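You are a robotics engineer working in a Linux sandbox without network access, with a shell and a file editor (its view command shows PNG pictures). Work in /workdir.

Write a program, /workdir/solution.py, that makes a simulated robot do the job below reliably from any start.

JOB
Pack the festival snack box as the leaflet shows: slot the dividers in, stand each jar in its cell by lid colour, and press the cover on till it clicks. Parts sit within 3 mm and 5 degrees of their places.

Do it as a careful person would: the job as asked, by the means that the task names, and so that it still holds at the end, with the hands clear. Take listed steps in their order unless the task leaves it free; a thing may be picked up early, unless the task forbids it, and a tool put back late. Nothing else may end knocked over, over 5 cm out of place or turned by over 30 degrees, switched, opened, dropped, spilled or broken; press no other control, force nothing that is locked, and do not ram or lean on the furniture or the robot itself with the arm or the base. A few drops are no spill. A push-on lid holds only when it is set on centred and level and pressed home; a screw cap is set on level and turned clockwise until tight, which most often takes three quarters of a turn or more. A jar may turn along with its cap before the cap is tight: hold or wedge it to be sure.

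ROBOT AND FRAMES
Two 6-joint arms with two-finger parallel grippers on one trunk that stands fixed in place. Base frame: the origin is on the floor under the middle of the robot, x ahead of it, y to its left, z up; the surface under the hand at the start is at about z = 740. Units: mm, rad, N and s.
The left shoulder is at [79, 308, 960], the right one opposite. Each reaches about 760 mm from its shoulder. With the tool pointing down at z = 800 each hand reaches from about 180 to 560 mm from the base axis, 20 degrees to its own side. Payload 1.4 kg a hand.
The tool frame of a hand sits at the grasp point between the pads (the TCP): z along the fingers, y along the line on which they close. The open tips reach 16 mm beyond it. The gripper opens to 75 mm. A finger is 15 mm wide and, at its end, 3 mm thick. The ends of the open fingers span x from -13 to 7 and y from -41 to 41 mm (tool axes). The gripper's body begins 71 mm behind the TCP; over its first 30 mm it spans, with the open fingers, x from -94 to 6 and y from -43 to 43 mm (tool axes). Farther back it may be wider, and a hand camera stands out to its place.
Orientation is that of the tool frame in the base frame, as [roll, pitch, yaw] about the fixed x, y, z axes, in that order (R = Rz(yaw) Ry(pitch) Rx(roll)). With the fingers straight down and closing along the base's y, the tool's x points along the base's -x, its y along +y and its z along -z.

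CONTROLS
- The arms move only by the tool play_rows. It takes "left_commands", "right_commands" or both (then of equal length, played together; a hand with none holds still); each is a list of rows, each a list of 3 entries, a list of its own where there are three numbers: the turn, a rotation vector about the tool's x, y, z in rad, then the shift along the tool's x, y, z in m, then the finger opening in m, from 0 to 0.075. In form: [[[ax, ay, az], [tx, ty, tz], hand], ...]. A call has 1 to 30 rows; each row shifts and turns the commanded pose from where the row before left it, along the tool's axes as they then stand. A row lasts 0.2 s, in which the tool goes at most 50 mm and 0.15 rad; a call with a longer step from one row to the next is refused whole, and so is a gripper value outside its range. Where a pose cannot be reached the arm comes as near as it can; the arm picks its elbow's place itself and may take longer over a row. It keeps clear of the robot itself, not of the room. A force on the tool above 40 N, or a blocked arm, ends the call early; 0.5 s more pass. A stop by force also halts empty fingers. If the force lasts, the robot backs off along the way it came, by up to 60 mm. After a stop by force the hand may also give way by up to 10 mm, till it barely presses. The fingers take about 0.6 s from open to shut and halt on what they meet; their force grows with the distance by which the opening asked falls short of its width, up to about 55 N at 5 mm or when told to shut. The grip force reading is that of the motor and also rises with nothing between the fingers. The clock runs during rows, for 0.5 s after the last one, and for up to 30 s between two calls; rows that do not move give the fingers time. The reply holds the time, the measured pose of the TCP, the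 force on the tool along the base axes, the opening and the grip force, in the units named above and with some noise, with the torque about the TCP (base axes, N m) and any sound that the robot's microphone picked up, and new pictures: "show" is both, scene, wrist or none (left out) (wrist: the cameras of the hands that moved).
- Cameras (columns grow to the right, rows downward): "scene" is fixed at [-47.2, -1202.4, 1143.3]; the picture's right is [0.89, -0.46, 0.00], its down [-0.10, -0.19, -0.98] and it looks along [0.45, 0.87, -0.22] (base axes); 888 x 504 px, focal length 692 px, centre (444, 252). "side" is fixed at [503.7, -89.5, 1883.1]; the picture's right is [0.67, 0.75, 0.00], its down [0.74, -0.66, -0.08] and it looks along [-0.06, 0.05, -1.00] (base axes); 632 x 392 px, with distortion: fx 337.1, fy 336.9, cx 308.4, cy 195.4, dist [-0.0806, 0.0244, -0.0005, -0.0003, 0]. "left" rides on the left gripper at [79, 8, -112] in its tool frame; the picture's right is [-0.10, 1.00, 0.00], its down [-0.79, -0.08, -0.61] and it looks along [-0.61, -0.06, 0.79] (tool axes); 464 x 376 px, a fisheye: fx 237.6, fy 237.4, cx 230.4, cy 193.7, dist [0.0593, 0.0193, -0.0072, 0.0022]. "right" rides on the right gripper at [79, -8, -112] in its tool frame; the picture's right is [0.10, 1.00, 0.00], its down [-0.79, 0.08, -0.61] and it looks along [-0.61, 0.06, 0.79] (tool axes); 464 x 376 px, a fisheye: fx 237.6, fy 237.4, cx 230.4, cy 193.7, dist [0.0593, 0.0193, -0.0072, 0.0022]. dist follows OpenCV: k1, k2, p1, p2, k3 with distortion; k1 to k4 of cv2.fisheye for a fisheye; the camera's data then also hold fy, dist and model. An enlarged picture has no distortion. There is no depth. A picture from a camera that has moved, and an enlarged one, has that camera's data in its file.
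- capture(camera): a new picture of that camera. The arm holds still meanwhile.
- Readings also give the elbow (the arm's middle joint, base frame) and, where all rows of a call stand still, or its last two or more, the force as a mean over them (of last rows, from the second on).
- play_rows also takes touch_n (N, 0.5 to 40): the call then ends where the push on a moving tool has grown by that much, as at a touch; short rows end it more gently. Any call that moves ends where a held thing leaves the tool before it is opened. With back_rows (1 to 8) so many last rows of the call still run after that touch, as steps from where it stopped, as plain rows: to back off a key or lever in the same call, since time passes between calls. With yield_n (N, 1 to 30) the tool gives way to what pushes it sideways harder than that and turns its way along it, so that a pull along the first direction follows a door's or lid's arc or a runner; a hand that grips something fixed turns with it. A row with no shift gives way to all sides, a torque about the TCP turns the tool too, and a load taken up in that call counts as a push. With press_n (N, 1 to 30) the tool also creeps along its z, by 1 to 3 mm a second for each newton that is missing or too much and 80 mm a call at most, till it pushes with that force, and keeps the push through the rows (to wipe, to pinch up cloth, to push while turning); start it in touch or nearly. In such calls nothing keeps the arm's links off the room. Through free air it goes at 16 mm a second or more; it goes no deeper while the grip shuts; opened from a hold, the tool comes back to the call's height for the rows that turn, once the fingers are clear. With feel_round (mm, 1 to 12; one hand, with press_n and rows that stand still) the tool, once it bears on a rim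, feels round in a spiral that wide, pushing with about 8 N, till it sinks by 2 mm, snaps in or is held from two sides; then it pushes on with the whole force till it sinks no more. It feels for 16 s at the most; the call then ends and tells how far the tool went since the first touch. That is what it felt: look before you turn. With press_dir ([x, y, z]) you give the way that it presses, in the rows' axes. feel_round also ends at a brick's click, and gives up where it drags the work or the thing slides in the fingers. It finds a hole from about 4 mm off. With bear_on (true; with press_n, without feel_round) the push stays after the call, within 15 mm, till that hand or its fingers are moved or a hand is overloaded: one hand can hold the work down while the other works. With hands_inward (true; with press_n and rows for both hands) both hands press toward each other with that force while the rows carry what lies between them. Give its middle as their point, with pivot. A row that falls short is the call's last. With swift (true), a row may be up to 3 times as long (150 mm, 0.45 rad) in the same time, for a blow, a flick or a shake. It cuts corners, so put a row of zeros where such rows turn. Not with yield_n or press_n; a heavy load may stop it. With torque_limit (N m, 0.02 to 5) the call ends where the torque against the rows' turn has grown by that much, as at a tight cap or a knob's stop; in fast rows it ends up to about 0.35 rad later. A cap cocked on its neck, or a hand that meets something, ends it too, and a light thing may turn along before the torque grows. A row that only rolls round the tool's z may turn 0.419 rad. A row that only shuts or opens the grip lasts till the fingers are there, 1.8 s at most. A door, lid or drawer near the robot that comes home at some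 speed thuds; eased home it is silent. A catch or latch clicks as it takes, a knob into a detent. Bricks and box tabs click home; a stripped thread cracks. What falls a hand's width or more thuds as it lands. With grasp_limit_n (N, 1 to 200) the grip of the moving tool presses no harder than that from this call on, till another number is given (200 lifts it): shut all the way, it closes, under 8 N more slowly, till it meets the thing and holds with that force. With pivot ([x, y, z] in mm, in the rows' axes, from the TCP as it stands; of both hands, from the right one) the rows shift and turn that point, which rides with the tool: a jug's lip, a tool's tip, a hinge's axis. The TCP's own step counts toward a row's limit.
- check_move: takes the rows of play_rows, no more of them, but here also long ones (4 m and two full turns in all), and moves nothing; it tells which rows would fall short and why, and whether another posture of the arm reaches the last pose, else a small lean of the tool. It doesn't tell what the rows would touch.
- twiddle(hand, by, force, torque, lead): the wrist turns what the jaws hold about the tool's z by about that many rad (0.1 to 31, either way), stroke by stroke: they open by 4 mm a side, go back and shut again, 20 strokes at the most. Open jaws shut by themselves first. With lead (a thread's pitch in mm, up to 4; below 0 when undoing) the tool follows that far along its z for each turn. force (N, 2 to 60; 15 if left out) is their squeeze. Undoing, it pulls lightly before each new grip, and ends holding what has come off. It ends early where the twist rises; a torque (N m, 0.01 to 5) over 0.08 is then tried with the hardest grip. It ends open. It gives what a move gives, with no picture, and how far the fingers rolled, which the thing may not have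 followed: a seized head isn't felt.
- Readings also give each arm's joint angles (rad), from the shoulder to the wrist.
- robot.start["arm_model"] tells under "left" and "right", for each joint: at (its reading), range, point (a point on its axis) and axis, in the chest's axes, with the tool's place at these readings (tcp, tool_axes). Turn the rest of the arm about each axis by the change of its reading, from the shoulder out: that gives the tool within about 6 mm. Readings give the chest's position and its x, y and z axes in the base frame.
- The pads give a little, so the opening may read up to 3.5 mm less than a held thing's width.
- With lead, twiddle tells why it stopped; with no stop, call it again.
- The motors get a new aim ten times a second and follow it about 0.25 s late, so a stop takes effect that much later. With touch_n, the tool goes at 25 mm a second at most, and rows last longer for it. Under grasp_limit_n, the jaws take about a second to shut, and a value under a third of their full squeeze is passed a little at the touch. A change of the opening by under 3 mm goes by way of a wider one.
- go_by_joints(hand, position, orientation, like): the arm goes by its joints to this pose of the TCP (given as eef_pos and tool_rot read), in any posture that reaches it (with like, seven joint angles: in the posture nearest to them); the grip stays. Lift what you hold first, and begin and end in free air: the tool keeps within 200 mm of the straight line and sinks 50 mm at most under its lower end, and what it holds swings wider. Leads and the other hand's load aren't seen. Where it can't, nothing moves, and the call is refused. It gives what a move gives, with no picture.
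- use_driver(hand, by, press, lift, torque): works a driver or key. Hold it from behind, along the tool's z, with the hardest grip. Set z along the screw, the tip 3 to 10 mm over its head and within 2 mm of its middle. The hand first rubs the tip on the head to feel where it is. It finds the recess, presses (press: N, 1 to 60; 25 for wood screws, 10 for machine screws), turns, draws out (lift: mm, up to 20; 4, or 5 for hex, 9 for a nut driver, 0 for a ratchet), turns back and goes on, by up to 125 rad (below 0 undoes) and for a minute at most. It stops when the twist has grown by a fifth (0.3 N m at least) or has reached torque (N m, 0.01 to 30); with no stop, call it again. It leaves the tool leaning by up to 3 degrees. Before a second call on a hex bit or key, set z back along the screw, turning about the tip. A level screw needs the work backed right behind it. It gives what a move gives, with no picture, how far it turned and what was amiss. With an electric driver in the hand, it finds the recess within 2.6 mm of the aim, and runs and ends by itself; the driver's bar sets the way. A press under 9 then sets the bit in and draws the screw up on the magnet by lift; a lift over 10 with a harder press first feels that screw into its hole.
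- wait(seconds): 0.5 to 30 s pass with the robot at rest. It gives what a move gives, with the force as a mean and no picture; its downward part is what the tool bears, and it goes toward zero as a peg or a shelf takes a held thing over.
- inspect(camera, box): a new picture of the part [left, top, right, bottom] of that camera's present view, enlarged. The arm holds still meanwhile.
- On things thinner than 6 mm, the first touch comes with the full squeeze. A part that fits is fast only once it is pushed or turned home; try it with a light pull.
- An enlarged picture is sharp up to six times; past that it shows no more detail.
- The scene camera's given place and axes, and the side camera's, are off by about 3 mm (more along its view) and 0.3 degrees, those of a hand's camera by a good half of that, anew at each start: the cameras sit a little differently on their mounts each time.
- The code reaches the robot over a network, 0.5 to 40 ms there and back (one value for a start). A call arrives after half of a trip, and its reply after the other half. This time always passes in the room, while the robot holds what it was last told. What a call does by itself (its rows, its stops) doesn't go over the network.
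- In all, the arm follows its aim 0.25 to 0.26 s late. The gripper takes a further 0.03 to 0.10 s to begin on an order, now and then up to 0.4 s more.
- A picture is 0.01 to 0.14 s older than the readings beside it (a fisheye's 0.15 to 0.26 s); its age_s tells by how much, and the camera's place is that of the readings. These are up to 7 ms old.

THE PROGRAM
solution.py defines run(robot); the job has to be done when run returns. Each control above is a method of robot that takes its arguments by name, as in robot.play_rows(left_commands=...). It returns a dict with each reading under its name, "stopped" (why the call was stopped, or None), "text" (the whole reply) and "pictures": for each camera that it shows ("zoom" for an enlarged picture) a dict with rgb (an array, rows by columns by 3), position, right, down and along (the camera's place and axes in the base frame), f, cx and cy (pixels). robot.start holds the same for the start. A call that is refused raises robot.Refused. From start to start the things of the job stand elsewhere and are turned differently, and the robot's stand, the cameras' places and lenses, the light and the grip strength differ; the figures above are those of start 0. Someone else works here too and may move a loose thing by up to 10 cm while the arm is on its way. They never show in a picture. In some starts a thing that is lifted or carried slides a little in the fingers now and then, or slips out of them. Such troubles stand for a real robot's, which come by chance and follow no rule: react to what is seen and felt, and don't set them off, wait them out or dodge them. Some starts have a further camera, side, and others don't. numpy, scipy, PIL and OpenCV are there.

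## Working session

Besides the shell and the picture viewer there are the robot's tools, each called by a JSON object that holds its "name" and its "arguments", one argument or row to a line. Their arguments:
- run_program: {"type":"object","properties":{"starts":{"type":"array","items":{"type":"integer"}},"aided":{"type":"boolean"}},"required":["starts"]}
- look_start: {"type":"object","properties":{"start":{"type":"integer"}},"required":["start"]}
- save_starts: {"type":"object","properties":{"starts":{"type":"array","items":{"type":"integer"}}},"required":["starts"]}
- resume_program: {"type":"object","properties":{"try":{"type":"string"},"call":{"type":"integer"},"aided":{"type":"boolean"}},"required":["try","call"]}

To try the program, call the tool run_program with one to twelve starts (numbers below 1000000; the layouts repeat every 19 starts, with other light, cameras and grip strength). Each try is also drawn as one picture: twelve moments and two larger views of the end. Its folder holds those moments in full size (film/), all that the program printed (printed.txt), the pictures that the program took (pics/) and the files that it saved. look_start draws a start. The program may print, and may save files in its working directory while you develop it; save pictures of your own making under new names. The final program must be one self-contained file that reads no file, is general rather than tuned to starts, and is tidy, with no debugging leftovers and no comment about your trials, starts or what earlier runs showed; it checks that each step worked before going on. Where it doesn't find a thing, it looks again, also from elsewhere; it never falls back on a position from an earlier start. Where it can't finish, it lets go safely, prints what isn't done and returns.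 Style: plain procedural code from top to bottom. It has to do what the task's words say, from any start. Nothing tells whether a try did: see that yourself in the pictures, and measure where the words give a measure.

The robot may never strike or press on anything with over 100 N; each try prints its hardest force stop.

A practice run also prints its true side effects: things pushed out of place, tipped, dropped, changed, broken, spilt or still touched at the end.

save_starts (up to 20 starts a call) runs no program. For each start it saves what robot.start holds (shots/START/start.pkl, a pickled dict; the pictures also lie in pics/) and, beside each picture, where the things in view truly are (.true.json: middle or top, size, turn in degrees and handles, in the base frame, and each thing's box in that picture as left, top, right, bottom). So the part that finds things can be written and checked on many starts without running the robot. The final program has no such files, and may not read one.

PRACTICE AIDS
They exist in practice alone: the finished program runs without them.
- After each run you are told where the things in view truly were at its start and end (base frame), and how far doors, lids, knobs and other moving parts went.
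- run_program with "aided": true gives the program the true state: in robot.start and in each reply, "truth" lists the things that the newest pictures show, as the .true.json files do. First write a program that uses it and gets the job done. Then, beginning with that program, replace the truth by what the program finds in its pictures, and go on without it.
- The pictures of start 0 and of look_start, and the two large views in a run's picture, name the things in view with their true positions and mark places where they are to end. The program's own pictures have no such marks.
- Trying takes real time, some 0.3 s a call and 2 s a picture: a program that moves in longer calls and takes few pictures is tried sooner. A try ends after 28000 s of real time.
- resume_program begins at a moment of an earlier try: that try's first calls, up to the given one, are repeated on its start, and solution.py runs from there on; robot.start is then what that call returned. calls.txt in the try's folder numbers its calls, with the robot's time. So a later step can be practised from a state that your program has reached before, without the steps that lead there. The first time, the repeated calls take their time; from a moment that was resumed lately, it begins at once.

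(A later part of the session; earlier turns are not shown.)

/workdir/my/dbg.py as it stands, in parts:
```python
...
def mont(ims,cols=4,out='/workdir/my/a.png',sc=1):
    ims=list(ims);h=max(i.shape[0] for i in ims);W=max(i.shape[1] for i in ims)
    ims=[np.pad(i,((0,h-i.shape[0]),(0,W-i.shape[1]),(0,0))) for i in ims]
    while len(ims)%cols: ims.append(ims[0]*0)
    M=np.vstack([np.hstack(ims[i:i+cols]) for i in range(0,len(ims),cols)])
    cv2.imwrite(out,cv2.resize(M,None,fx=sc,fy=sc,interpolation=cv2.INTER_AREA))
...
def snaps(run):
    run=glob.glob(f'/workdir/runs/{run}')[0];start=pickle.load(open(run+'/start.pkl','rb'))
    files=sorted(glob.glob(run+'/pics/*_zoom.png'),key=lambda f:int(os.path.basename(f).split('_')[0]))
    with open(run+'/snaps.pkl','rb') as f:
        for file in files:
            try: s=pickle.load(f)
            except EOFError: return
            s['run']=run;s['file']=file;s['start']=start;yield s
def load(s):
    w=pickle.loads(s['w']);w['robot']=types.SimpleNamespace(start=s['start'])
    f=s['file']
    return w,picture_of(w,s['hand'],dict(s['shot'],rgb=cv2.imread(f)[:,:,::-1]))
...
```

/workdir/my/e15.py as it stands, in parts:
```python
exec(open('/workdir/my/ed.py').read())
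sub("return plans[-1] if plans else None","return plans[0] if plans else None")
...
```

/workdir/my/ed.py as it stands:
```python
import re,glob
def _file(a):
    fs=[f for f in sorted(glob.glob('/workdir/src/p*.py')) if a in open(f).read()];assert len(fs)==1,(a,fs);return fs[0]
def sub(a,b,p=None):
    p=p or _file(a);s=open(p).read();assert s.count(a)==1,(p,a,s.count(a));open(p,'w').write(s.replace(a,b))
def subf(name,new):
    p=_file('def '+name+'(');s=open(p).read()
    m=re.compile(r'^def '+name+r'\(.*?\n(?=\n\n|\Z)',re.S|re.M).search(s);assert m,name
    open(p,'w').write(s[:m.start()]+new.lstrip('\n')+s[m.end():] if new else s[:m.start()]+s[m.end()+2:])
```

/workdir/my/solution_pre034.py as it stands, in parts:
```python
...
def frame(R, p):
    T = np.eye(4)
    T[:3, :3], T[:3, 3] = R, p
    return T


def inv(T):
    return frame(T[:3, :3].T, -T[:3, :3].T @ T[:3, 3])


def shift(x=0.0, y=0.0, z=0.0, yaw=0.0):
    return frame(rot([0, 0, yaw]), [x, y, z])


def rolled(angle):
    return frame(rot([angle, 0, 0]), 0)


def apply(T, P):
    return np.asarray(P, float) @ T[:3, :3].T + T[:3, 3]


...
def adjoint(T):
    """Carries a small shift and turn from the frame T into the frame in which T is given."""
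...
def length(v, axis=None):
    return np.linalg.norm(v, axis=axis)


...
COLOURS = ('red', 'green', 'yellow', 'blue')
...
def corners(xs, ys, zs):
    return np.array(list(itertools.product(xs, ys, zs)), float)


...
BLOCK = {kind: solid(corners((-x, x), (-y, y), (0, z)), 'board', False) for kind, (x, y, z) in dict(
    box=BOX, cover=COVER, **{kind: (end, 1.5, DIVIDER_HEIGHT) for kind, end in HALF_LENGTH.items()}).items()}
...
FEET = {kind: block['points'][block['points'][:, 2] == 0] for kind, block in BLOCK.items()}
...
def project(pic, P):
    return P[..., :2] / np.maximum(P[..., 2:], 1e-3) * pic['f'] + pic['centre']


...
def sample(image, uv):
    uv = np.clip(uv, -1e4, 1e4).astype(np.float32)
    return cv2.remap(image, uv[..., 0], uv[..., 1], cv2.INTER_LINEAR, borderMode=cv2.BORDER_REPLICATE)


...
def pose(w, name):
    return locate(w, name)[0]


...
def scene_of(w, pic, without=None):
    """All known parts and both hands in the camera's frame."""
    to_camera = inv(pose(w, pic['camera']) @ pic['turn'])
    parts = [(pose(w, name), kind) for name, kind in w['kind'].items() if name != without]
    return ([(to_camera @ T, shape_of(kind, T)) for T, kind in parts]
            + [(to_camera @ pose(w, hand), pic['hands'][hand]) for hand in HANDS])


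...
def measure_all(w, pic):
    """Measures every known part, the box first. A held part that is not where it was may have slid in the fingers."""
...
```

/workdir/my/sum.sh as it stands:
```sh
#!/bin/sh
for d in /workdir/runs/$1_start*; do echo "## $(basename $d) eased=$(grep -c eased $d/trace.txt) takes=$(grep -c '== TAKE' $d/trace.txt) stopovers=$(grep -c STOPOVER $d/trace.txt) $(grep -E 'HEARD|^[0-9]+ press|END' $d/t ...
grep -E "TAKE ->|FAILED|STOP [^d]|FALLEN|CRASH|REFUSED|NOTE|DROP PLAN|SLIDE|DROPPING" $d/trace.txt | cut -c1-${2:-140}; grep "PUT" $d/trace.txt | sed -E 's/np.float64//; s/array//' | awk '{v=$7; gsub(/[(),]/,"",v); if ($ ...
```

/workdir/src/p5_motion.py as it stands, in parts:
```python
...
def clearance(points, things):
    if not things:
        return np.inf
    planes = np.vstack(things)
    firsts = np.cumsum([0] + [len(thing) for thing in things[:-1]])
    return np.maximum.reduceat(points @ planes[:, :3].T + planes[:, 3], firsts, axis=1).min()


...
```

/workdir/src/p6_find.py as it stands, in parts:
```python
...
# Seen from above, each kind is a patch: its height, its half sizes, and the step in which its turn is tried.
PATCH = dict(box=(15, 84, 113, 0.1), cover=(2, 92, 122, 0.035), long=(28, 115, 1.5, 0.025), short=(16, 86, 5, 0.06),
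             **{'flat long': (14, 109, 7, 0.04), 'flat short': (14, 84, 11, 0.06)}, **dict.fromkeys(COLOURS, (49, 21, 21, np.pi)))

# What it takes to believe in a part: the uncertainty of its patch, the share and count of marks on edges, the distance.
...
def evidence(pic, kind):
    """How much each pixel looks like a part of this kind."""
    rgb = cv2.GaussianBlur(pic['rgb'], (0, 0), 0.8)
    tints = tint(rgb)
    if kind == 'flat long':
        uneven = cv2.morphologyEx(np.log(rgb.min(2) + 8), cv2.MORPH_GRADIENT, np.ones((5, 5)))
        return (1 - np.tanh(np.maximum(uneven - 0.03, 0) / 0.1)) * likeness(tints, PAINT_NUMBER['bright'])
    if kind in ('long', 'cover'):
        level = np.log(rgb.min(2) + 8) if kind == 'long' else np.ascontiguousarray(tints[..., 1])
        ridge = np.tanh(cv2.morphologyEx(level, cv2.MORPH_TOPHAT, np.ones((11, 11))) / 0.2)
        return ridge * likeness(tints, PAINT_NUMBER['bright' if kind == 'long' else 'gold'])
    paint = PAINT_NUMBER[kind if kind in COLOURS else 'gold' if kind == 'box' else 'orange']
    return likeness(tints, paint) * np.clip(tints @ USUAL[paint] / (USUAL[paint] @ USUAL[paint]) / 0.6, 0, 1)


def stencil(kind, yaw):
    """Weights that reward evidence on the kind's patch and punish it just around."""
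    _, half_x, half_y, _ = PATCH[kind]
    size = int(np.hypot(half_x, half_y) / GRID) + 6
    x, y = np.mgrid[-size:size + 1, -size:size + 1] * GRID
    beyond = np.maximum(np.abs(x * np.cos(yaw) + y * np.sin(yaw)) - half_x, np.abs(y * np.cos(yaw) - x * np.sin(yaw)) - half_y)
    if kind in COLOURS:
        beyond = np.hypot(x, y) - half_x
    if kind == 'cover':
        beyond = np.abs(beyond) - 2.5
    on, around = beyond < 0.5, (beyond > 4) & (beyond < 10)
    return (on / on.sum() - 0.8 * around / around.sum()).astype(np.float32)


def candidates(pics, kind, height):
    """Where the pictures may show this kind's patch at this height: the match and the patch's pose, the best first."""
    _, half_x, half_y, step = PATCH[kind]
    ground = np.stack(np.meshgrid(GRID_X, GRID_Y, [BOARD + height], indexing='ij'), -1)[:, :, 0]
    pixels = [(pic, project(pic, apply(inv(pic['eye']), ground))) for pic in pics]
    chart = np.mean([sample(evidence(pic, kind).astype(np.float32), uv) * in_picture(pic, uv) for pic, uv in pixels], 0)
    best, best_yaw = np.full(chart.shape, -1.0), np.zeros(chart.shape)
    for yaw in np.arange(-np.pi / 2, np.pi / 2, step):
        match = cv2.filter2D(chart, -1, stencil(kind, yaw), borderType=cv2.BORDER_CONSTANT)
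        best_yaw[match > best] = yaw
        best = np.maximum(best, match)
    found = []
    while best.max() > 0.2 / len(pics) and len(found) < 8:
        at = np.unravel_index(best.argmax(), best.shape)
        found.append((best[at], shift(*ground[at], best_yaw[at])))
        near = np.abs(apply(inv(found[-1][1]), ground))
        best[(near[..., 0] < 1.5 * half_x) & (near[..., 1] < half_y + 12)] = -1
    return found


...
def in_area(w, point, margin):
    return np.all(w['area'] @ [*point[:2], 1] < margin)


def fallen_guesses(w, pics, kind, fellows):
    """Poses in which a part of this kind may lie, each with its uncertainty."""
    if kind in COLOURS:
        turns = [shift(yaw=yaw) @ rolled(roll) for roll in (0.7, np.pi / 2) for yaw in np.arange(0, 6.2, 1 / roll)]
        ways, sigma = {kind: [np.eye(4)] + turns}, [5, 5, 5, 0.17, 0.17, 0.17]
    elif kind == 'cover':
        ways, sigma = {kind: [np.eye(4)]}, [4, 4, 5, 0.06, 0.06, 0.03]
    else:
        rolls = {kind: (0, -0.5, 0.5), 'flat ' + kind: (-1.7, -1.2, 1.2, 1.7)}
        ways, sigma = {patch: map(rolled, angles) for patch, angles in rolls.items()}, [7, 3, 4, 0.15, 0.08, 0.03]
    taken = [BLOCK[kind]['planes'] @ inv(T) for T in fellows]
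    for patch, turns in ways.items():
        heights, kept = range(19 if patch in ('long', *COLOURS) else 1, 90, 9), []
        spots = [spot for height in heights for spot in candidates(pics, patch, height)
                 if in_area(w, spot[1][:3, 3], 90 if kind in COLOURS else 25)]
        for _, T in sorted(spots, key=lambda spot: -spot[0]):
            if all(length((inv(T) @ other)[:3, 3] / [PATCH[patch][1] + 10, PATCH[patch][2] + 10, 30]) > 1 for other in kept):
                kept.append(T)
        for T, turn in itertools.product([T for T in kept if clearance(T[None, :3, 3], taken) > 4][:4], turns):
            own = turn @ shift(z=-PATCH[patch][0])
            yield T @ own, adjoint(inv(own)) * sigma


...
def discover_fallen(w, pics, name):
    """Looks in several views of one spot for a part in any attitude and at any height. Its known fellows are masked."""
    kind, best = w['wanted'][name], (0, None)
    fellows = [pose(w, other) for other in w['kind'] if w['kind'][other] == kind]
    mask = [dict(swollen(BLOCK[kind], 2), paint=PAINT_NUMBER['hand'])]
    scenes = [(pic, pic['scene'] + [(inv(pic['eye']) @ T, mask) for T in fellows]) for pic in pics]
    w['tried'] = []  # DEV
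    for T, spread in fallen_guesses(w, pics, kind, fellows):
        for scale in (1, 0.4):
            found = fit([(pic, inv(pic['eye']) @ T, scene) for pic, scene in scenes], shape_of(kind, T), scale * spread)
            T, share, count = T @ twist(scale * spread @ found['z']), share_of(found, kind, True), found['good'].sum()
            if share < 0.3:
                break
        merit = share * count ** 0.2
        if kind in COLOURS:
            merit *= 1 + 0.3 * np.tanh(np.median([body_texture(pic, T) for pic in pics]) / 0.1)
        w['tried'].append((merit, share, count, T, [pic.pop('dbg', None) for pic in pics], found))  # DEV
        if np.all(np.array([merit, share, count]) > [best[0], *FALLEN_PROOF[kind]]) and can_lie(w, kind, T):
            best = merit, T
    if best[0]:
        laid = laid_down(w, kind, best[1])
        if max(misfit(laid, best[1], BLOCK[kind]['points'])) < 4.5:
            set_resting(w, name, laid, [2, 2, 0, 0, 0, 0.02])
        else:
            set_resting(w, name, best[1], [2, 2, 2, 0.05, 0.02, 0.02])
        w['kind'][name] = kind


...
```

```bash
cd /workdir; my/sum.sh 034 110 | grep -E "^##" | cut -c1-200; for s in 126 129; do echo "### $s"; awk '/PACK cover/{p=1} p' runs/034_start$s/trace.txt | sed -E 's/np.float64//; s/array//; s/ (red|green|yellow|blue|long|short)[0-9]+!?:[^ ]*//g' | cut -c1-170 | head -62; done
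```

```text
## 034_start122 eased=6 takes=18 stopovers=0 press 10;HEARD snap;press 17;press 2;END real 1192;
## 034_start123 eased=7 takes=19 stopovers=0 HEARD snap;press 10;press 17;press 2;END real 1278;
## 034_start124 eased=6 takes=19 stopovers=0 HEARD snap;press 10;press 17;press 2;END real 1130;
## 034_start125 eased=7 takes=18 stopovers=0 HEARD snap;press 10;press 17;press 2;END real 1249;
## 034_start126 eased=5 takes=21 stopovers=0 END real 1821;
## 034_start127 eased=6 takes=20 stopovers=0 HEARD snap;press 10;press 17;press 2;END real 1349;
## 034_start128 eased=6 takes=20 stopovers=0 HEARD snap;press 10;press 17;press 2;END real 1230;
## 034_start129 eased=5 takes=21 stopovers=0 END real 1758;
## 034_start130 eased=6 takes=26 stopovers=2 press 10;HEARD snap;press 17;press 2;END real 1479;
## 034_start133 eased=7 takes=22 stopovers=0 press 10;HEARD snap;press 17;press 2;END real 1398;
## 034_start138 eased=6 takes=22 stopovers=0 press 10;HEARD snap;press 17;press 2;END real 1280;
## 034_start157 eased=6 takes=21 stopovers=0 HEARD snap;press 10;press 17;press 2;END real 1325;
### 126
378 ==== PACK cover [0. 0.] box [514.2  51.1] -0.02
378 == TAKE cover 17 left [523. 342. 818.] cost 0.5 lean 0 0 tilt 17 heading -30 t 944.1
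379 move l 15 [523. 342. 873.] err [-1.3  0.3  0.8] [0.1 0.  0.3] F [1. 0. 1.] w 75.0
380 look l box:0.70/43 cover17!:0.09/387 | at [ 11.1 289.8  14. ] tilt[0. 0.]
380 TAKE -> False
380 PUT cover 17 False off ((290.4), ([ 11.1, 289.8, -27. ]))
380 == TAKE cover 17 left [523. 342. 818.] cost 0.5 lean 0 0 tilt 17 heading -30 t 949.1
381 move l 3 [523. 342. 873.] err [-0.5 -0.6 -0.4] [0.1 0.2 0.1] F [-4. -1. -1.] w 75.0
382 look l box:0.70/43 cover17!:0.22/383 | at [ 11.1 289.8  14. ] tilt[0. 0.]
382 TAKE -> False
382 FORGET cover 17 [525.4 340.9 752. ]
382 PUT cover 17 False off False
383 move l 14 [508. 331. 914.] err [-1.5  0.3 -0.3] [0.1 0.5 0.1] F [-5.  0. -1.] w 75.0
384 discover [] rejected [] 0.0
384 look l box:0.71/76
385 move l 11 [490. 294. 905.] err [-0.7  0.4 -1.7] [ 0.1  0.4 -0.1] F [ 4.  0. -0.] w 75.0
386 discover [] rejected [] 0.0
386 look l box:0.50/46
387 move l 19 [473. 368. 905.] err [-1.9  0.9 -1.6] [0.3 0.6 0.1] F [ 3.  0. -0.] w 75.0
388 discover [] rejected [] 0.0
388 look l box:0.53/102
388 FALLEN cover 17 [  7.8 252.7   0. ][-0.   0.   0.2] [(0.61, 762, [8.0, 253.0, -2.0]), (0.21, 136, [7.0, 118.0, -1.0])] 27
388 == TAKE cover 17 left [520. 305. 818.] cost 0.5 lean 0 0 tilt 17 heading -30 t 964.6
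389 move l 9 [520. 305. 873.] err [-0.9 -0.5  1.3] [ 0.4  0.3 -0.2] F [-0. -0.  1.] w 75.0
390 look l box:0.69/61 cover17:0.81/363 | at [  7.6 253.3  14. ] tilt[-0. -0.]
391 move l 8 [520. 306. 818.] err [-0.5 -0.1  0.6] [ 0.2  0.3 -0.1] F [ 1. -0.  1.] w 55.1
392 look l box:0.68/28 cover17:0.78/316 | at [  7.6 253.5  14. ] tilt[-0. -0.]
393 gap 0.0 28.6 59.8 moved [-0.1 -0.  -0.2]
394 STOP stopped in row 20 (left hand): the held thing left the tool; the commanded pose is now the measured one
396 FORGET cover 17 [520.8 147.  752. ]
397 move l 6 [493. 148. 913.] err [-0.7  0.2  1.2] [-0.2 -0.1 -0.1] F [ 0.  0. -2.] w 75.0
398 discover [] rejected [] 0.0
398 look l box:0.51/219
399 move l 11 [470. 118. 905.] err [ 0.5 -0.1 -1.3] [ 0.1 -0.1  0.2] F [ 5. -1.  1.] w 75.0
400 discover [] rejected [] 0.0
400 look l box:0.56/150
401 move l 19 [483. 192. 905.] err [-0.4  1.  -1.5] [ 0.3  0.1 -0.1] F [ 4. -0.  0.] w 75.0
402 discover [] rejected [] 0.0
402 look l box:0.75/157
402 FALLEN cover 17 False [(0.2, 201, [5.0, 61.0, 46.0]), (0.21, 151, [43.0, 76.0, -1.0])] 15
403 move l 9 [473.  64. 910.] err [-0.1  0.9  0.2] [ 0.   0.1 -0. ] F [-1.  2.  0.] w 75.0
404 discover [] rejected [] 0.0
404 look l box:0.51/205
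405 move l 11 [459.  31. 905.] err [ 0.8  0.3 -1.3] [-0.   0.   0.1] F [ 3. -2.  1.] w 75.0
406 discover [] rejected [] 0.0
406 look l box:0.68/171
407 move l 19 [485. 102. 905.] err [ 0.7 -0.4 -1.5] [ 0.   0.  -0.2] F [ 5. -2.  0.] w 75.0
408 discover [] rejected [] 0.0
408 look l box!:0.42/190
408 FALLEN cover 17 False [(0.24, 157, [5.0, 70.0, 44.0]), (0.2, 193, [43.0, 40.0, 75.0])] 17
409 move l 17 [496. 312. 914.] err [-0.8  0.7  1. ] [ 0.   0.1 -0.1] F [-5.  0. -2.] w 75.0
410 discover [] rejected [] 0.0
410 look l box:0.57/80
411 move l 11 [477. 275. 905.] err [ 0.   0.8 -1.2] [-0.   0.1  0.1] F [ 4. -1. -0.] w 75.0
412 discover [] rejected [] 0.0
412 look l box!:0.31/59
413 move l 19 [463. 350. 905.] err [-0.6 -0.  -1.4] [-0.1  0.1  0.1] F [ 3. -0.  0.] w 75.0
414 discover [] rejected [] 0.0
414 look l box:0.48/103
414 FALLEN cover 17 False [(0.3, 194, [44.0, 75.0, -1.0]), (0.31, 122, [-157.0, 131.0, 37.0])] 15
415 move l 14 [341.  53. 915.] err [-0.2 -0.6  0.5] [-0.4 -0.1 -0. ] F [-3.  3. -1.] w 75.0
416 discover [] rejected [] 0.0
### 129
403 ==== PACK cover [0. 0.] box [572.1  49.3] 0.07
403 == TAKE cover 17 left [581. 342. 817.] cost 1.3 lean 0 0 tilt 29 heading -30 t 969.3
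404 move l 15 [581. 342. 872.] err [-0.   2.6 -0.7] [0.2 0.1 0.5] F [ 0. -0.  2.] w 75.0
405 look l box:0.88/40 cover17:0.65/370 | at [ 12.8 290.4  14. ] tilt[0. 0.]
406 move l 8 [581. 342. 817.] err [-1.3 -1.  -4. ] [0.  0.4 0.1] F [-1.  0.  1.] w 55.0
407 move l 5 [581. 342. 817.] err [-1.1 -1.6 -2.9] [ 0.   0.2 -0.1] F [ 1. -1. -1.] w 55.0
408 settle l True 2 [1.7 4.1] [1.3 2.6]
409 look l box:0.74/27 cover17:0.69/258 | at [ 12.9 290.4  14. ] tilt[0. 0.]
410 gap 0.0 28.6 60.1 moved [-0.4 -0.4  0. ]
411 STOP stopped in row 16 (left hand): the held thing left the tool; the commanded pose is now the measured one
413 FORGET cover 17 [596.4 247.2 752. ]
414 move l 9 [545. 244. 907.] err [ 1.   0.5 -1.3] [-0.   0.1  0.1] F [ 0. -1. -2.] w 75.0
415 discover [] rejected [] 0.0
415 look l box:0.80/88
416 move l 11 [553. 208. 905.] err [-0.6 -0.1 -0. ] [-0.1 -0.1 -0.2] F [-4.  1. -1.] w 75.0
417 discover [] rejected [] 0.0
417 look l box:0.47/113
418 move l 19 [550. 283. 905.] err [-0.1  1.8 -1.6] [ 0.3 -0.   0.2] F [ 3. -1. -0.] w 75.0
419 discover [] rejected [] 0.0
419 look l box:0.62/168
419 FALLEN cover 17 False [(0.47, 196, [-155.0, 198.0, 20.0]), (0.38, 410, [28.0, 215.0, 8.0])] 17
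420 move l 12 [530. 310. 910.] err [-1.1 -0.7 -0.8] [-0.   0.2 -0.1] F [5. 0. 2.] w 75.0
421 discover [] rejected [] 0.0
421 look l box:0.73/64
422 move l 11 [534. 274. 905.] err [ 0.3 -1.5 -1.4] [ 0.1  0.1 -0.4] F [ 5.  0. -0.] w 75.0
423 discover [] rejected [] 0.0
423 look l box!:0.36/58
424 move l 19 [521. 349. 905.] err [ 0.2  0.9 -1.3] [ 0.1 -0.1  0.3] F [ 4.  0. -1.] w 75.0
425 discover [] rejected [] 0.0
425 look l box:0.58/107
425 FALLEN cover 17 False [(0.41, 433, [30.0, 216.0, 4.0]), (0.46, 239, [-153.0, 198.0, 8.0])] 17
426 move l 11 [422. 311. 915.] err [-0.2 -2.3  0.6] [ 0.3  0.1 -0.2] F [ 2. -0.  0.] w 75.0
427 discover [] rejected [] 0.0
427 look l box:0.80/40
428 move l 11 [395. 274. 905.] err [ 0.2 -1.5 -0.8] [-0.1 -0.1 -0.1] F [ 3. -0.  0.] w 75.0
429 discover [] rejected [] 0.0
429 look l box:0.55/73
430 move l 19 [381. 348. 905.] err [2.  1.6 0.7] [ 0.2 -0.5  0.2] F [2. 0. 1.] w 75.0
431 discover [] rejected [] 0.0
431 look l box:0.67/55
431 FALLEN cover 17 False [(0.3, 272, [16.0, 226.0, 35.0]), (0.3, 239, [44.0, 227.0, 10.0])] 14
432 move l 14 [516.  68. 905.] err [-1.7 -3.5 -0.3] [ 0.1 -0.1 -0.6] F [-4.  1. -0.] w 75.0
433 discover [] rejected [] 0.0
433 look l box:0.66/180
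434 move l 11 [503.  24. 898.] err [-4.1  1.1 -6.4] [ 0.5  1.2 -0.3] F [-0. -0.  1.] w 75.0
435 discover [] rejected [] 0.0
435 look l box:0.79/180
436 move l 22 [538. 106. 902.] err [ 0.5  2.4 -3.3] [0.2 0.3 0.4] F [-3.  1. -0.] w 75.0
437 discover [] rejected [] 0.0
437 look l box:0.66/191
437 FALLEN cover 17 False [(0.35, 143, [52.0, 189.0, 52.0]), (0.28, 43, [4.0, -6.0, 1.0])] 12
438 move l 20 [490. 462. 913.] err [-4.4 -1.  -2.6] [-0.1  1.1  0.1] F [ 4.  1. -0.] w 75.0
439 discover [] rejected [] 0.0
439 look l 
440 move l 11 [491. 424. 905.] err [ 0.5 -1.5 -1.1] [-0.1 -0.1 -0.4] F [4. 2. 2.] w 75.0
441 discover [] rejected [] 0.0
441 look l 
442 move l 19 [454. 490. 905.] err [ 0.5  1.1 -0.7] [ 0.1 -0.1  0.3] F [3. 2. 1.] w 75.0
443 discover [] rejected [] 0.0
443 look l box:0.72/36
443 FALLEN cover 17 False [(0.56, 349, [32.0, 215.0, 16.0]), (0.29, 122, [-144.0, 205.0, 7.0])] 12
444 move l 18 [399.  50. 915.] err [-1.7 -0.8  0.3] [-0.2  0.1 -0.2] F [-4.  3. -1.] w 75.0
```

```bash
cd /workdir && cat my/show.py; cat > my/n5.py <<'E'
exec(open('/workdir/my/dbg.py').read())
ims=[]
for run,ns in (('034_start126',(398,400,402)),('034_start129',(415,417,419))):
    for s in snaps(run):
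        if s['n'] in ns: ims.append(cv2.resize(cv2.imread(s['file']),(440,440),interpolation=cv2.INTER_AREA))
    f=sorted(glob.glob(f'runs/{run}/film/*'));print(f[-4:]);im=cv2.imread(f'runs/{run}/film.png')[620:980,0:640];ims.append(cv2.resize(im[80:360,60:340+60],(534,440)))
mont(ims,4)
E
python my/n5.py
```

```text
exec(open('/workdir/my/dbg.py').read())
run=sys.argv[1];ns=list(map(int,sys.argv[2].split(',')));sc=float(sys.argv[3]) if len(sys.argv)>3 else 1;ims=[]
for s in snaps(run):
    if s['n'] in ns:
        w,pic=load(s)
        if len(sys.argv)<5: measure_all(w,pic)
        ims.append(draw(pic,str(s['n']),sc))
mont(ims,min(len(ims),int(4.1/sc)))
['runs/034_start126/film/08_932s.png', 'runs/034_start126/film/09_1108s.png', 'runs/034_start126/film/10_1402s.png', 'runs/034_start126/film/11_1595s.png']
['runs/034_start129/film/08_945s.png', 'runs/034_start129/film/09_1108s.png', 'runs/034_start129/film/10_1395s.png', 'runs/034_start129/film/11_1585s.png']
```

View /workdir/my/a.png

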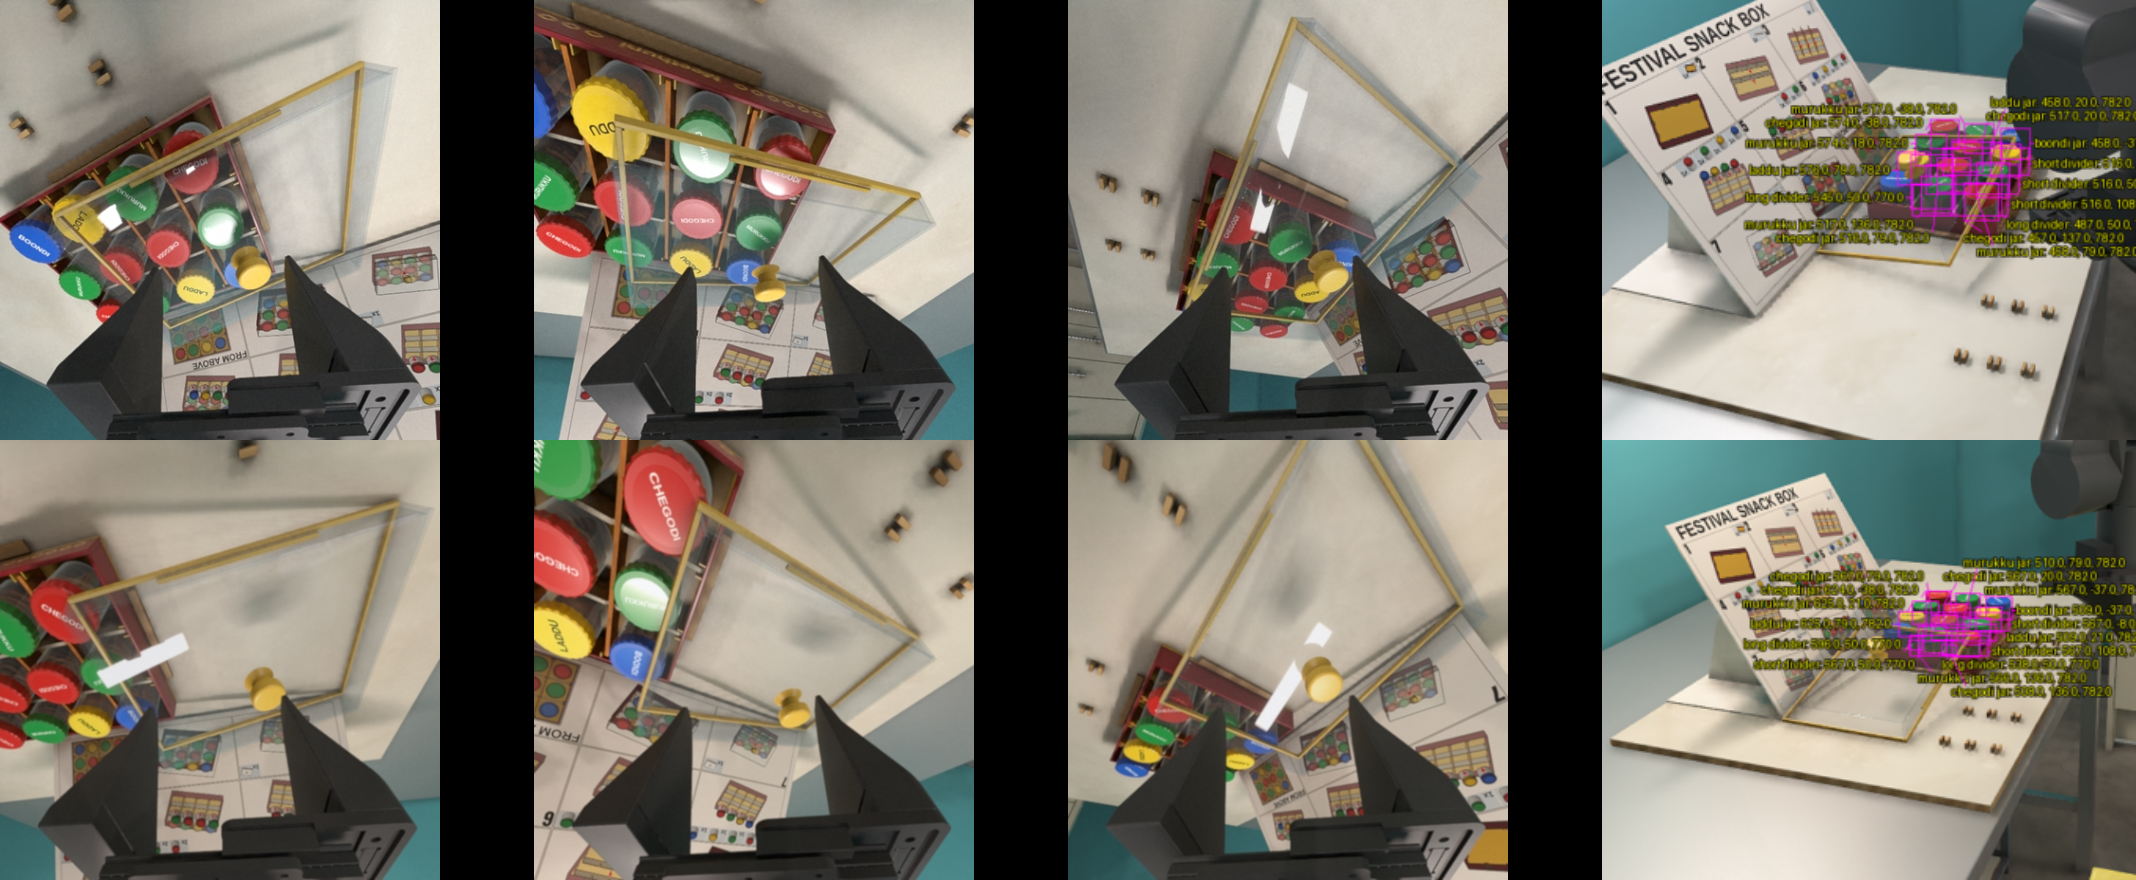

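```bash
cd /workdir; for f in runs/0{29,30,31,33,34}_*/trace.txt; do awk -v f=$f '/== TAKE/{k=$4} /left the tool/{split(f,a,"/"); printf "%s:%s:row%s ", a[2],k,$6}' $f; done; echo; cat > /tmp/e.py <<'E'
exec(open('/workdir/my/ed.py').read())
sub("""short=(16, 86, 5, 0.06),
             **{'flat long': (14, 109, 7, 0.04), 'flat short': (14, 84, 11, 0.06)}, **dict.fromkeys(COLOURS, (49, 21, 21, np.pi)))""",
"""short=(16, 86, 5, 0.06),
             **{'flat long': (14, 109, 7, 0.04), 'flat short': (14, 84, 11, 0.06)},
             **dict.fromkeys(COLOURS, (49, 21, 21, np.pi)), knob=(60, 14, 14, np.pi))""")
sub("'gold' if kind == 'box' else 'orange']","'gold' if kind in ('box', 'knob') else 'orange']")
sub("""    _, half_x, half_y, _ = PATCH[kind]
    size""","""    _, half_x, half_y, step = PATCH[kind]
    size""")
sub("""    if kind in COLOURS:
        beyond = np.hypot""","""    if step == np.pi:
        beyond = np.hypot""")
subf('fallen_guesses','''def likely_spots(w, pics, patch, heights, taken):
    """The few best matches for a patch at these heights that lie apart, near the kit and outside the space taken."""
    spots, kept = [spot for height in heights for spot in candidates(pics, patch, height)], []
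    for _, T in sorted(spots, key=lambda spot: -spot[0]):
        if (in_area(w, T[:3, 3], 90 if patch in COLOURS else 25)
                and all(length((inv(T) @ other)[:3, 3] / [PATCH[patch][1] + 10, PATCH[patch][2] + 10, 30]) > 1 for other in kept)):
            kept.append(T)
    return [T for T in kept if clearance(T[None, :3, 3], taken) > 4][:4]


def cover_guesses(w, pics):
    """About each spot that may be the knob, the attitude of the cover that puts most of its rim on gold."""
    ends = FEET['cover'][[0, 1, 3, 2, 0]] - [0, 0, PATCH['knob'][0] - 2]
    rim = np.vstack([np.linspace(a, b, 10, endpoint=False) for a, b in itertools.pairwise(ends)])
    tilts = np.linspace(-0.55, 0.55, 21)
    turns = Rotation.from_euler('zxy', corners(np.arange(0, np.pi, 0.05), tilts, tilts)).as_matrix()
    charts = [cv2.GaussianBlur(evidence(pic, 'cover').astype(np.float32), (0, 0), 4) for pic in pics]
    for spot in likely_spots(w, pics, 'knob', range(54, 125, 6), []):
        points = rim @ turns.transpose(0, 2, 1) + spot[:3, 3]
        match = sum(np.sqrt(sample(chart, project(pic, apply(inv(pic['eye']), points)))).sum(1) for pic, chart in zip(pics, charts))
        yield (frame(turns[match.argmax()], spot[:3, 3]) @ shift(z=-PATCH['knob'][0]),
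               adjoint(shift(z=PATCH['knob'][0])) * [3, 3, 4, 0.04, 0.04, 0.03])


def fallen_guesses(w, pics, kind, fellows):
    """Poses in which a jar or a divider may lie, each with its uncertainty."""
    if kind in COLOURS:
        turns = [shift(yaw=yaw) @ rolled(roll) for roll in (0.7, np.pi / 2) for yaw in np.arange(0, 6.2, 1 / roll)]
        ways, sigma = {kind: [np.eye(4)] + turns}, [5, 5, 5, 0.17, 0.17, 0.17]
    else:
        rolls = {kind: (0, -0.5, 0.5), 'flat ' + kind: (-1.7, -1.2, 1.2, 1.7)}
        ways, sigma = {patch: map(rolled, angles) for patch, angles in rolls.items()}, [7, 3, 4, 0.15, 0.08, 0.03]
    taken = [BLOCK[kind]['planes'] @ inv(T) for T in fellows]
    for patch, turns in ways.items():
        heights = range(19 if patch in ('long', *COLOURS) else 1, 90, 9)
        for T, turn in itertools.product(likely_spots(w, pics, patch, heights, taken), turns):
            own = turn @ shift(z=-PATCH[patch][0])
            yield T @ own, adjoint(inv(own)) * sigma
''')
sub("for T, spread in fallen_guesses(w, pics, kind, fellows):","for T, spread in cover_guesses(w, pics) if kind == 'cover' else fallen_guesses(w, pics, kind, fellows):")
E
python /tmp/e.py; cat > my/n6.py <<'E'
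exec(open('/workdir/my/dbg.py').read())
import re
for run in sys.argv[1:]:
    ns=[int(l.split()[0]) for l in open(f'runs/{run}/trace.txt') if 'FALLEN cover' in l][:11];S=list(snaps(run))
    for n in ns:
        pics=[]
        for s in [s for s in S if s['n']<=n][-3:]:
            w,pic=load(s);measure_all(w,pic);pic['eye']=pose(w,pic['camera'])@pic['turn'];pic['scene']=scene_of(w,pic);pics.append(pic)
        t0=time.time();discover_fallen(w,pics,'cover 17');B=inv(pose(w,'box'))
        print(run,n,'cover 17' in w['kind'],[(round(float(t[1]),2),int(t[2]),(B@t[3])[:3,3].round().tolist(),np.degrees(t[3][:2,2]).round().tolist()) for t in sorted(w['tried'],key=lambda t:-t[0])[:2]],round(time.time()-t0),flush=True)
E
grep -l "FALLEN cover" runs/*/trace.txt; (python my/n6.py 034_start126 > /tmp/a.txt & python my/n6.py 034_start129 > /tmp/b.txt; wait); cat /tmp/a.txt /tmp/b.txt
```

```text
029_start41:green:row9 030_start65:short:row12 030_start65:cover:row12 031_start80:green:row10 033_start107:long:row8 033_start107:blue:row10 033_start109:long:row29 033_start109:short:row6 033_start111:short:row13 033_start112:long:row15 033_start121:green:row11 034_start126:cover:row20 034_start129:cover:row16 034_start130:green:row12 034_start130:red:row11 
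runs/029_start38/trace.txt
runs/029_start41/trace.txt
runs/029_start49/trace.txt
runs/030_start65/trace.txt
runs/030_start72/trace.txt
runs/031_start79/trace.txt
runs/031_start80/trace.txt
runs/031_start82/trace.txt
runs/031_start83/trace.txt
runs/031_start86/trace.txt
runs/031_start87/trace.txt
runs/031_start94/trace.txt
runs/033_start113/trace.txt
runs/033_start114/trace.txt
runs/033_start117/trace.txt
runs/034_start126/trace.txt
runs/034_start129/trace.txt
034_start126 388 True [(0.61, 762, [8.0, 253.0, -2.0], [-0.0, 0.0]), (0.25, 297, [7.0, 253.0, 22.0], [-12.0, 5.0])] 3
034_start126 402 False [(0.34, 336, [25.0, 90.0, 24.0], [4.0, 13.0]), (0.22, 218, [22.0, 94.0, 57.0], [-12.0, 5.0])] 4
034_start126 408 True [(0.7, 659, [19.0, 93.0, 41.0], [10.0, 11.0]), (0.17, 152, [27.0, 77.0, 20.0], [2.0, 22.0])] 4
034_start126 414 False [(0.3, 130, [144.0, 25.0, 11.0], [7.0, -28.0]), (0.26, 198, [18.0, 95.0, 30.0], [3.0, 10.0])] 3
034_start126 420 False [(0.08, 65, [-99.0, 12.0, 11.0], [26.0, -30.0]), (0.06, 46, [-97.0, 51.0, 15.0], [29.0, 8.0])] 4
034_start126 426 False [(0.11, 95, [-81.0, 102.0, -3.0], [17.0, 7.0]), (0.11, 97, [-93.0, 142.0, -4.0], [20.0, 6.0])] 3
034_start126 433 False [(0.15, 81, [66.0, -19.0, 5.0], [21.0, -11.0]), (0.11, 57, [42.0, -25.0, 43.0], [19.0, -30.0])] 3
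034_start126 439 True [(0.79, 283, [16.0, 88.0, 45.0], [11.0, 12.0]), (0.12, 78, [-17.0, -38.0, 2.0], [-25.0, -0.0])] 3
034_start126 446 False [(0.29, 40, [9.0, 104.0, 51.0], [10.0, 18.0]), (0.18, 42, [-29.0, 184.0, 70.0], [23.0, -25.0])] 3
034_start126 453 False [(0.73, 43, [6.0, 50.0, 54.0], [18.0, 12.0]), (0.72, 34, [1.0, 27.0, 61.0], [20.0, 12.0])] 3
034_start126 459 False [(0.13, 55, [69.0, -103.0, 44.0], [7.0, -1.0]), (0.1, 32, [66.0, -34.0, 9.0], [24.0, -29.0])] 3
034_start129 419 True [(0.83, 1008, [25.0, 217.0, 28.0], [0.0, 14.0]), (0.44, 493, [31.0, 216.0, 12.0], [-6.0, 13.0])] 4
034_start129 425 True [(0.79, 973, [25.0, 217.0, 28.0], [0.0, 13.0]), (0.5, 560, [31.0, 214.0, 15.0], [-5.0, 14.0])] 4
034_start129 431 True [(0.71, 709, [25.0, 217.0, 28.0], [0.0, 14.0]), (0.29, 298, [15.0, 214.0, 3.0], [19.0, 11.0])] 3
034_start129 437 False [(0.23, 61, [33.0, 25.0, -7.0], [5.0, 8.0]), (0.18, 110, [-55.0, 25.0, 5.0], [-2.0, -31.0])] 4
034_start129 443 False [(0.36, 90, [-42.0, 194.0, 62.0], [19.0, -30.0]), (0.13, 36, [8.0, 141.0, 37.0], [-9.0, -9.0])] 3
034_start129 449 False [(0.33, 115, [9.0, 28.0, 7.0], [17.0, 10.0]), (0.08, 57, [-51.0, 4.0, 9.0], [-1.0, -30.0])] 3
034_start129 457 False [(0.17, 73, [-22.0, -50.0, 65.0], [12.0, -31.0]), (0.13, 51, [-55.0, -96.0, 11.0], [17.0, 30.0])] 3
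034_start129 463 False [(0.16, 74, [124.0, -10.0, 8.0], [22.0, -29.0]), (0.1, 52, [-14.0, -11.0, 12.0], [-27.0, -28.0])] 3
034_start129 469 False [(0.5, 66, [4.0, 100.0, 51.0], [7.0, 11.0]), (0.39, 39, [6.0, -19.0, 32.0], [26.0, -16.0])] 3
034_start129 475 False [(0.09, 30, [9.0, -165.0, 59.0], [26.0, 23.0]), (0.09, 30, [37.0, -145.0, 48.0], [20.0, 30.0])] 3
034_start129 481 False [(0.95, 21, [33.0, 31.0, 4.0], [28.0, -17.0]), (0.6, 24, [19.0, -2.0, 19.0], [26.0, -17.0])] 2
```

```bash
cd /workdir && cat > /tmp/e.py <<'E'
exec(open('/workdir/my/ed.py').read())
subf('cover_guesses','''def cover_guesses(pics):
    """Poses in which the cover may lie: about each spot that may be its knob, the attitude that puts most of its rim on gold."""
    knob, tilts = shift(z=PATCH['knob'][0]), np.linspace(-0.55, 0.55, 21)
    ends = apply(inv(knob), FEET['cover'][[0, 1, 3, 2, 0]])
    rim = np.vstack([np.linspace(a, b, 10, endpoint=False) for a, b in itertools.pairwise(ends)])
    turns = Rotation.from_euler('zxy', corners(np.arange(0, np.pi, 0.05), tilts, tilts)).as_matrix()
    charts = [np.sqrt(cv2.GaussianBlur(evidence(pic, 'cover').astype(np.float32), (0, 0), 4)) for pic in pics]
    found = []
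    for _, spot in (spot for height in range(54, 125, 6) for spot in candidates(pics, 'knob', height)[:2]):
        points = rim @ turns.transpose(0, 2, 1) + spot[:3, 3]
        match = sum(sample(chart, project(pic, apply(inv(pic['eye']), points))).sum(1) for pic, chart in zip(pics, charts))
        found.append((match.max(), frame(turns[match.argmax()], spot[:3, 3]) @ inv(knob)))
    return [(T, adjoint(knob) * [3, 3, 4, 0.04, 0.04, 0.03]) for _, T in sorted(found, key=lambda guess: -guess[0])[:5]]
''')
sub("cover_guesses(w, pics) if","cover_guesses(pics) if")
E
python /tmp/e.py; sed -i 's/\[:11\];S=/[:int(os.environ.get("N",8))];S=/' my/n6.py; (python my/n6.py 034_start126 > /tmp/a.txt & (N=5 python my/n6.py 034_start129; N=1 python my/n6.py 029_start38 029_start41 029_start49 030_start65 030_start72 031_start79 031_start80 031_start82 031_start83 031_start86 031_start87 031_start94 033_start113 033_start114 033_start117) > /tmp/b.txt; wait); cat /tmp/a.txt /tmp/b.txt | sed 's/\.0//g'
```

```text
034_start126 388 True [(0.61, 767, [8, 253, -2], [-0, 0]), (0.61, 763, [8, 253, -2], [-0, 0])] 8
034_start126 402 True [(0.8, 956, [19, 93, 41], [10, 12]), (0.8, 954, [20, 93, 41], [10, 11])] 8
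034_start126 408 True [(0.7, 662, [19, 93, 41], [10, 11]), (0.7, 659, [19, 93, 41], [10, 11])] 8
034_start126 414 False [(0.39, 275, [31, 87, 15], [2, 11]), (0.33, 251, [5, 100, 46], [5, 17])] 8
034_start126 420 False [(0.11, 80, [-91, -13, 21], [30, -17]), (07, 48, [-82, -24, 7], [31, -15])] 8
034_start126 426 False [(0.23, 169, [-10, 116, 53], [14, 10]), (0.2, 158, [-18, 119, 58], [14, 13])] 9
034_start126 433 False [(0.18, 94, [57, -21, 13], [25, -17]), (0.16, 93, [51, -24, 20], [24, -18])] 9
034_start126 439 True [(0.6, 223, [24, 97, 39], [7, 12]), (0.55, 198, [17, 82, 46], [8, 12])] 9
034_start129 419 True [(0.84, 1014, [25, 217, 28], [0, 14]), (0.84, 1013, [25, 217, 28], [0, 14])] 8
034_start129 425 True [(0.8, 978, [25, 217, 28], [0, 13]), (0.79, 975, [25, 217, 28], [0, 13])] 7
034_start129 431 True [(0.72, 714, [25, 217, 28], [0, 14]), (0.72, 706, [25, 217, 27], [0, 14])] 8
034_start129 437 False [(0.22, 107, [39, 31, 25], [-22, -3]), (0.23, 61, [33, 25, -7], [5, 8])] 8
034_start129 443 False [(0.43, 43, [26, 88, 16], [-2, -5]), (0.41, 47, [18, 99, 20], [-0, -7])] 9
029_start38 386 True [(0.59, 795, [14, 289, -1], [0, -0]), (0.59, 791, [14, 289, -1], [0, -0])] 9
029_start41 404 True [(0.73, 961, [7, 320, -1], [0, -0]), (0.72, 957, [7, 320, -1], [0, -0])] 9
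029_start49 343 True [(0.68, 922, [14, 290, -1], [-0, -0]), (0.67, 917, [14, 290, -1], [-0, -0])] 9
030_start65 392 True [(0.7, 951, [14, 288, -1], [0, -0]), (0.69, 946, [14, 288, -1], [0, -0])] 7
030_start72 48 False [(0.28, 118, [-4, -12, 7], [8, -2]), (0.16, 101, [138, 23, 11], [21, -25])] 7
031_start79 494 True [(0.63, 849, [17, 282, -1], [0, -0]), (0.62, 846, [17, 282, -1], [0, -0])] 6
031_start80 438 True [(0.75, 1017, [12, 290, -2], [0, -0]), (0.75, 1016, [12, 290, -2], [0, -0])] 6
031_start82 398 True [(0.7, 954, [20, 290, -2], [-0, -0]), (0.69, 941, [20, 290, -2], [-0, -0])] 7
031_start83 478 True [(0.66, 897, [21, 291, -1], [-0, 0]), (0.66, 892, [21, 291, -1], [-0, 0])] 6
031_start86 491 True [(0.65, 877, [9, 287, -1], [0, -0]), (0.65, 876, [9, 287, -1], [0, -0])] 7
031_start87 595 True [(0.66, 892, [26, 291, -2], [-0, -0]), (0.63, 852, [26, 291, -2], [-0, -0])] 6
031_start94 497 True [(0.72, 979, [24, 294, -1], [0, -0]), (0.72, 975, [24, 294, -1], [-0, -0])] 7
033_start113 535 True [(0.7, 885, [-4, 254, -1], [0, -0]), (0.69, 878, [-4, 254, -1], [0, -0])] 6
033_start114 756 True [(0.64, 879, [25, 293, -2], [-0, -0]), (0.64, 878, [25, 293, -2], [-0, -0])] 7
033_start117 622 True [(0.73, 979, [26, 294, -1], [-0, -0]), (0.73, 974, [26, 294, -2], [-0, -0])] 8
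```

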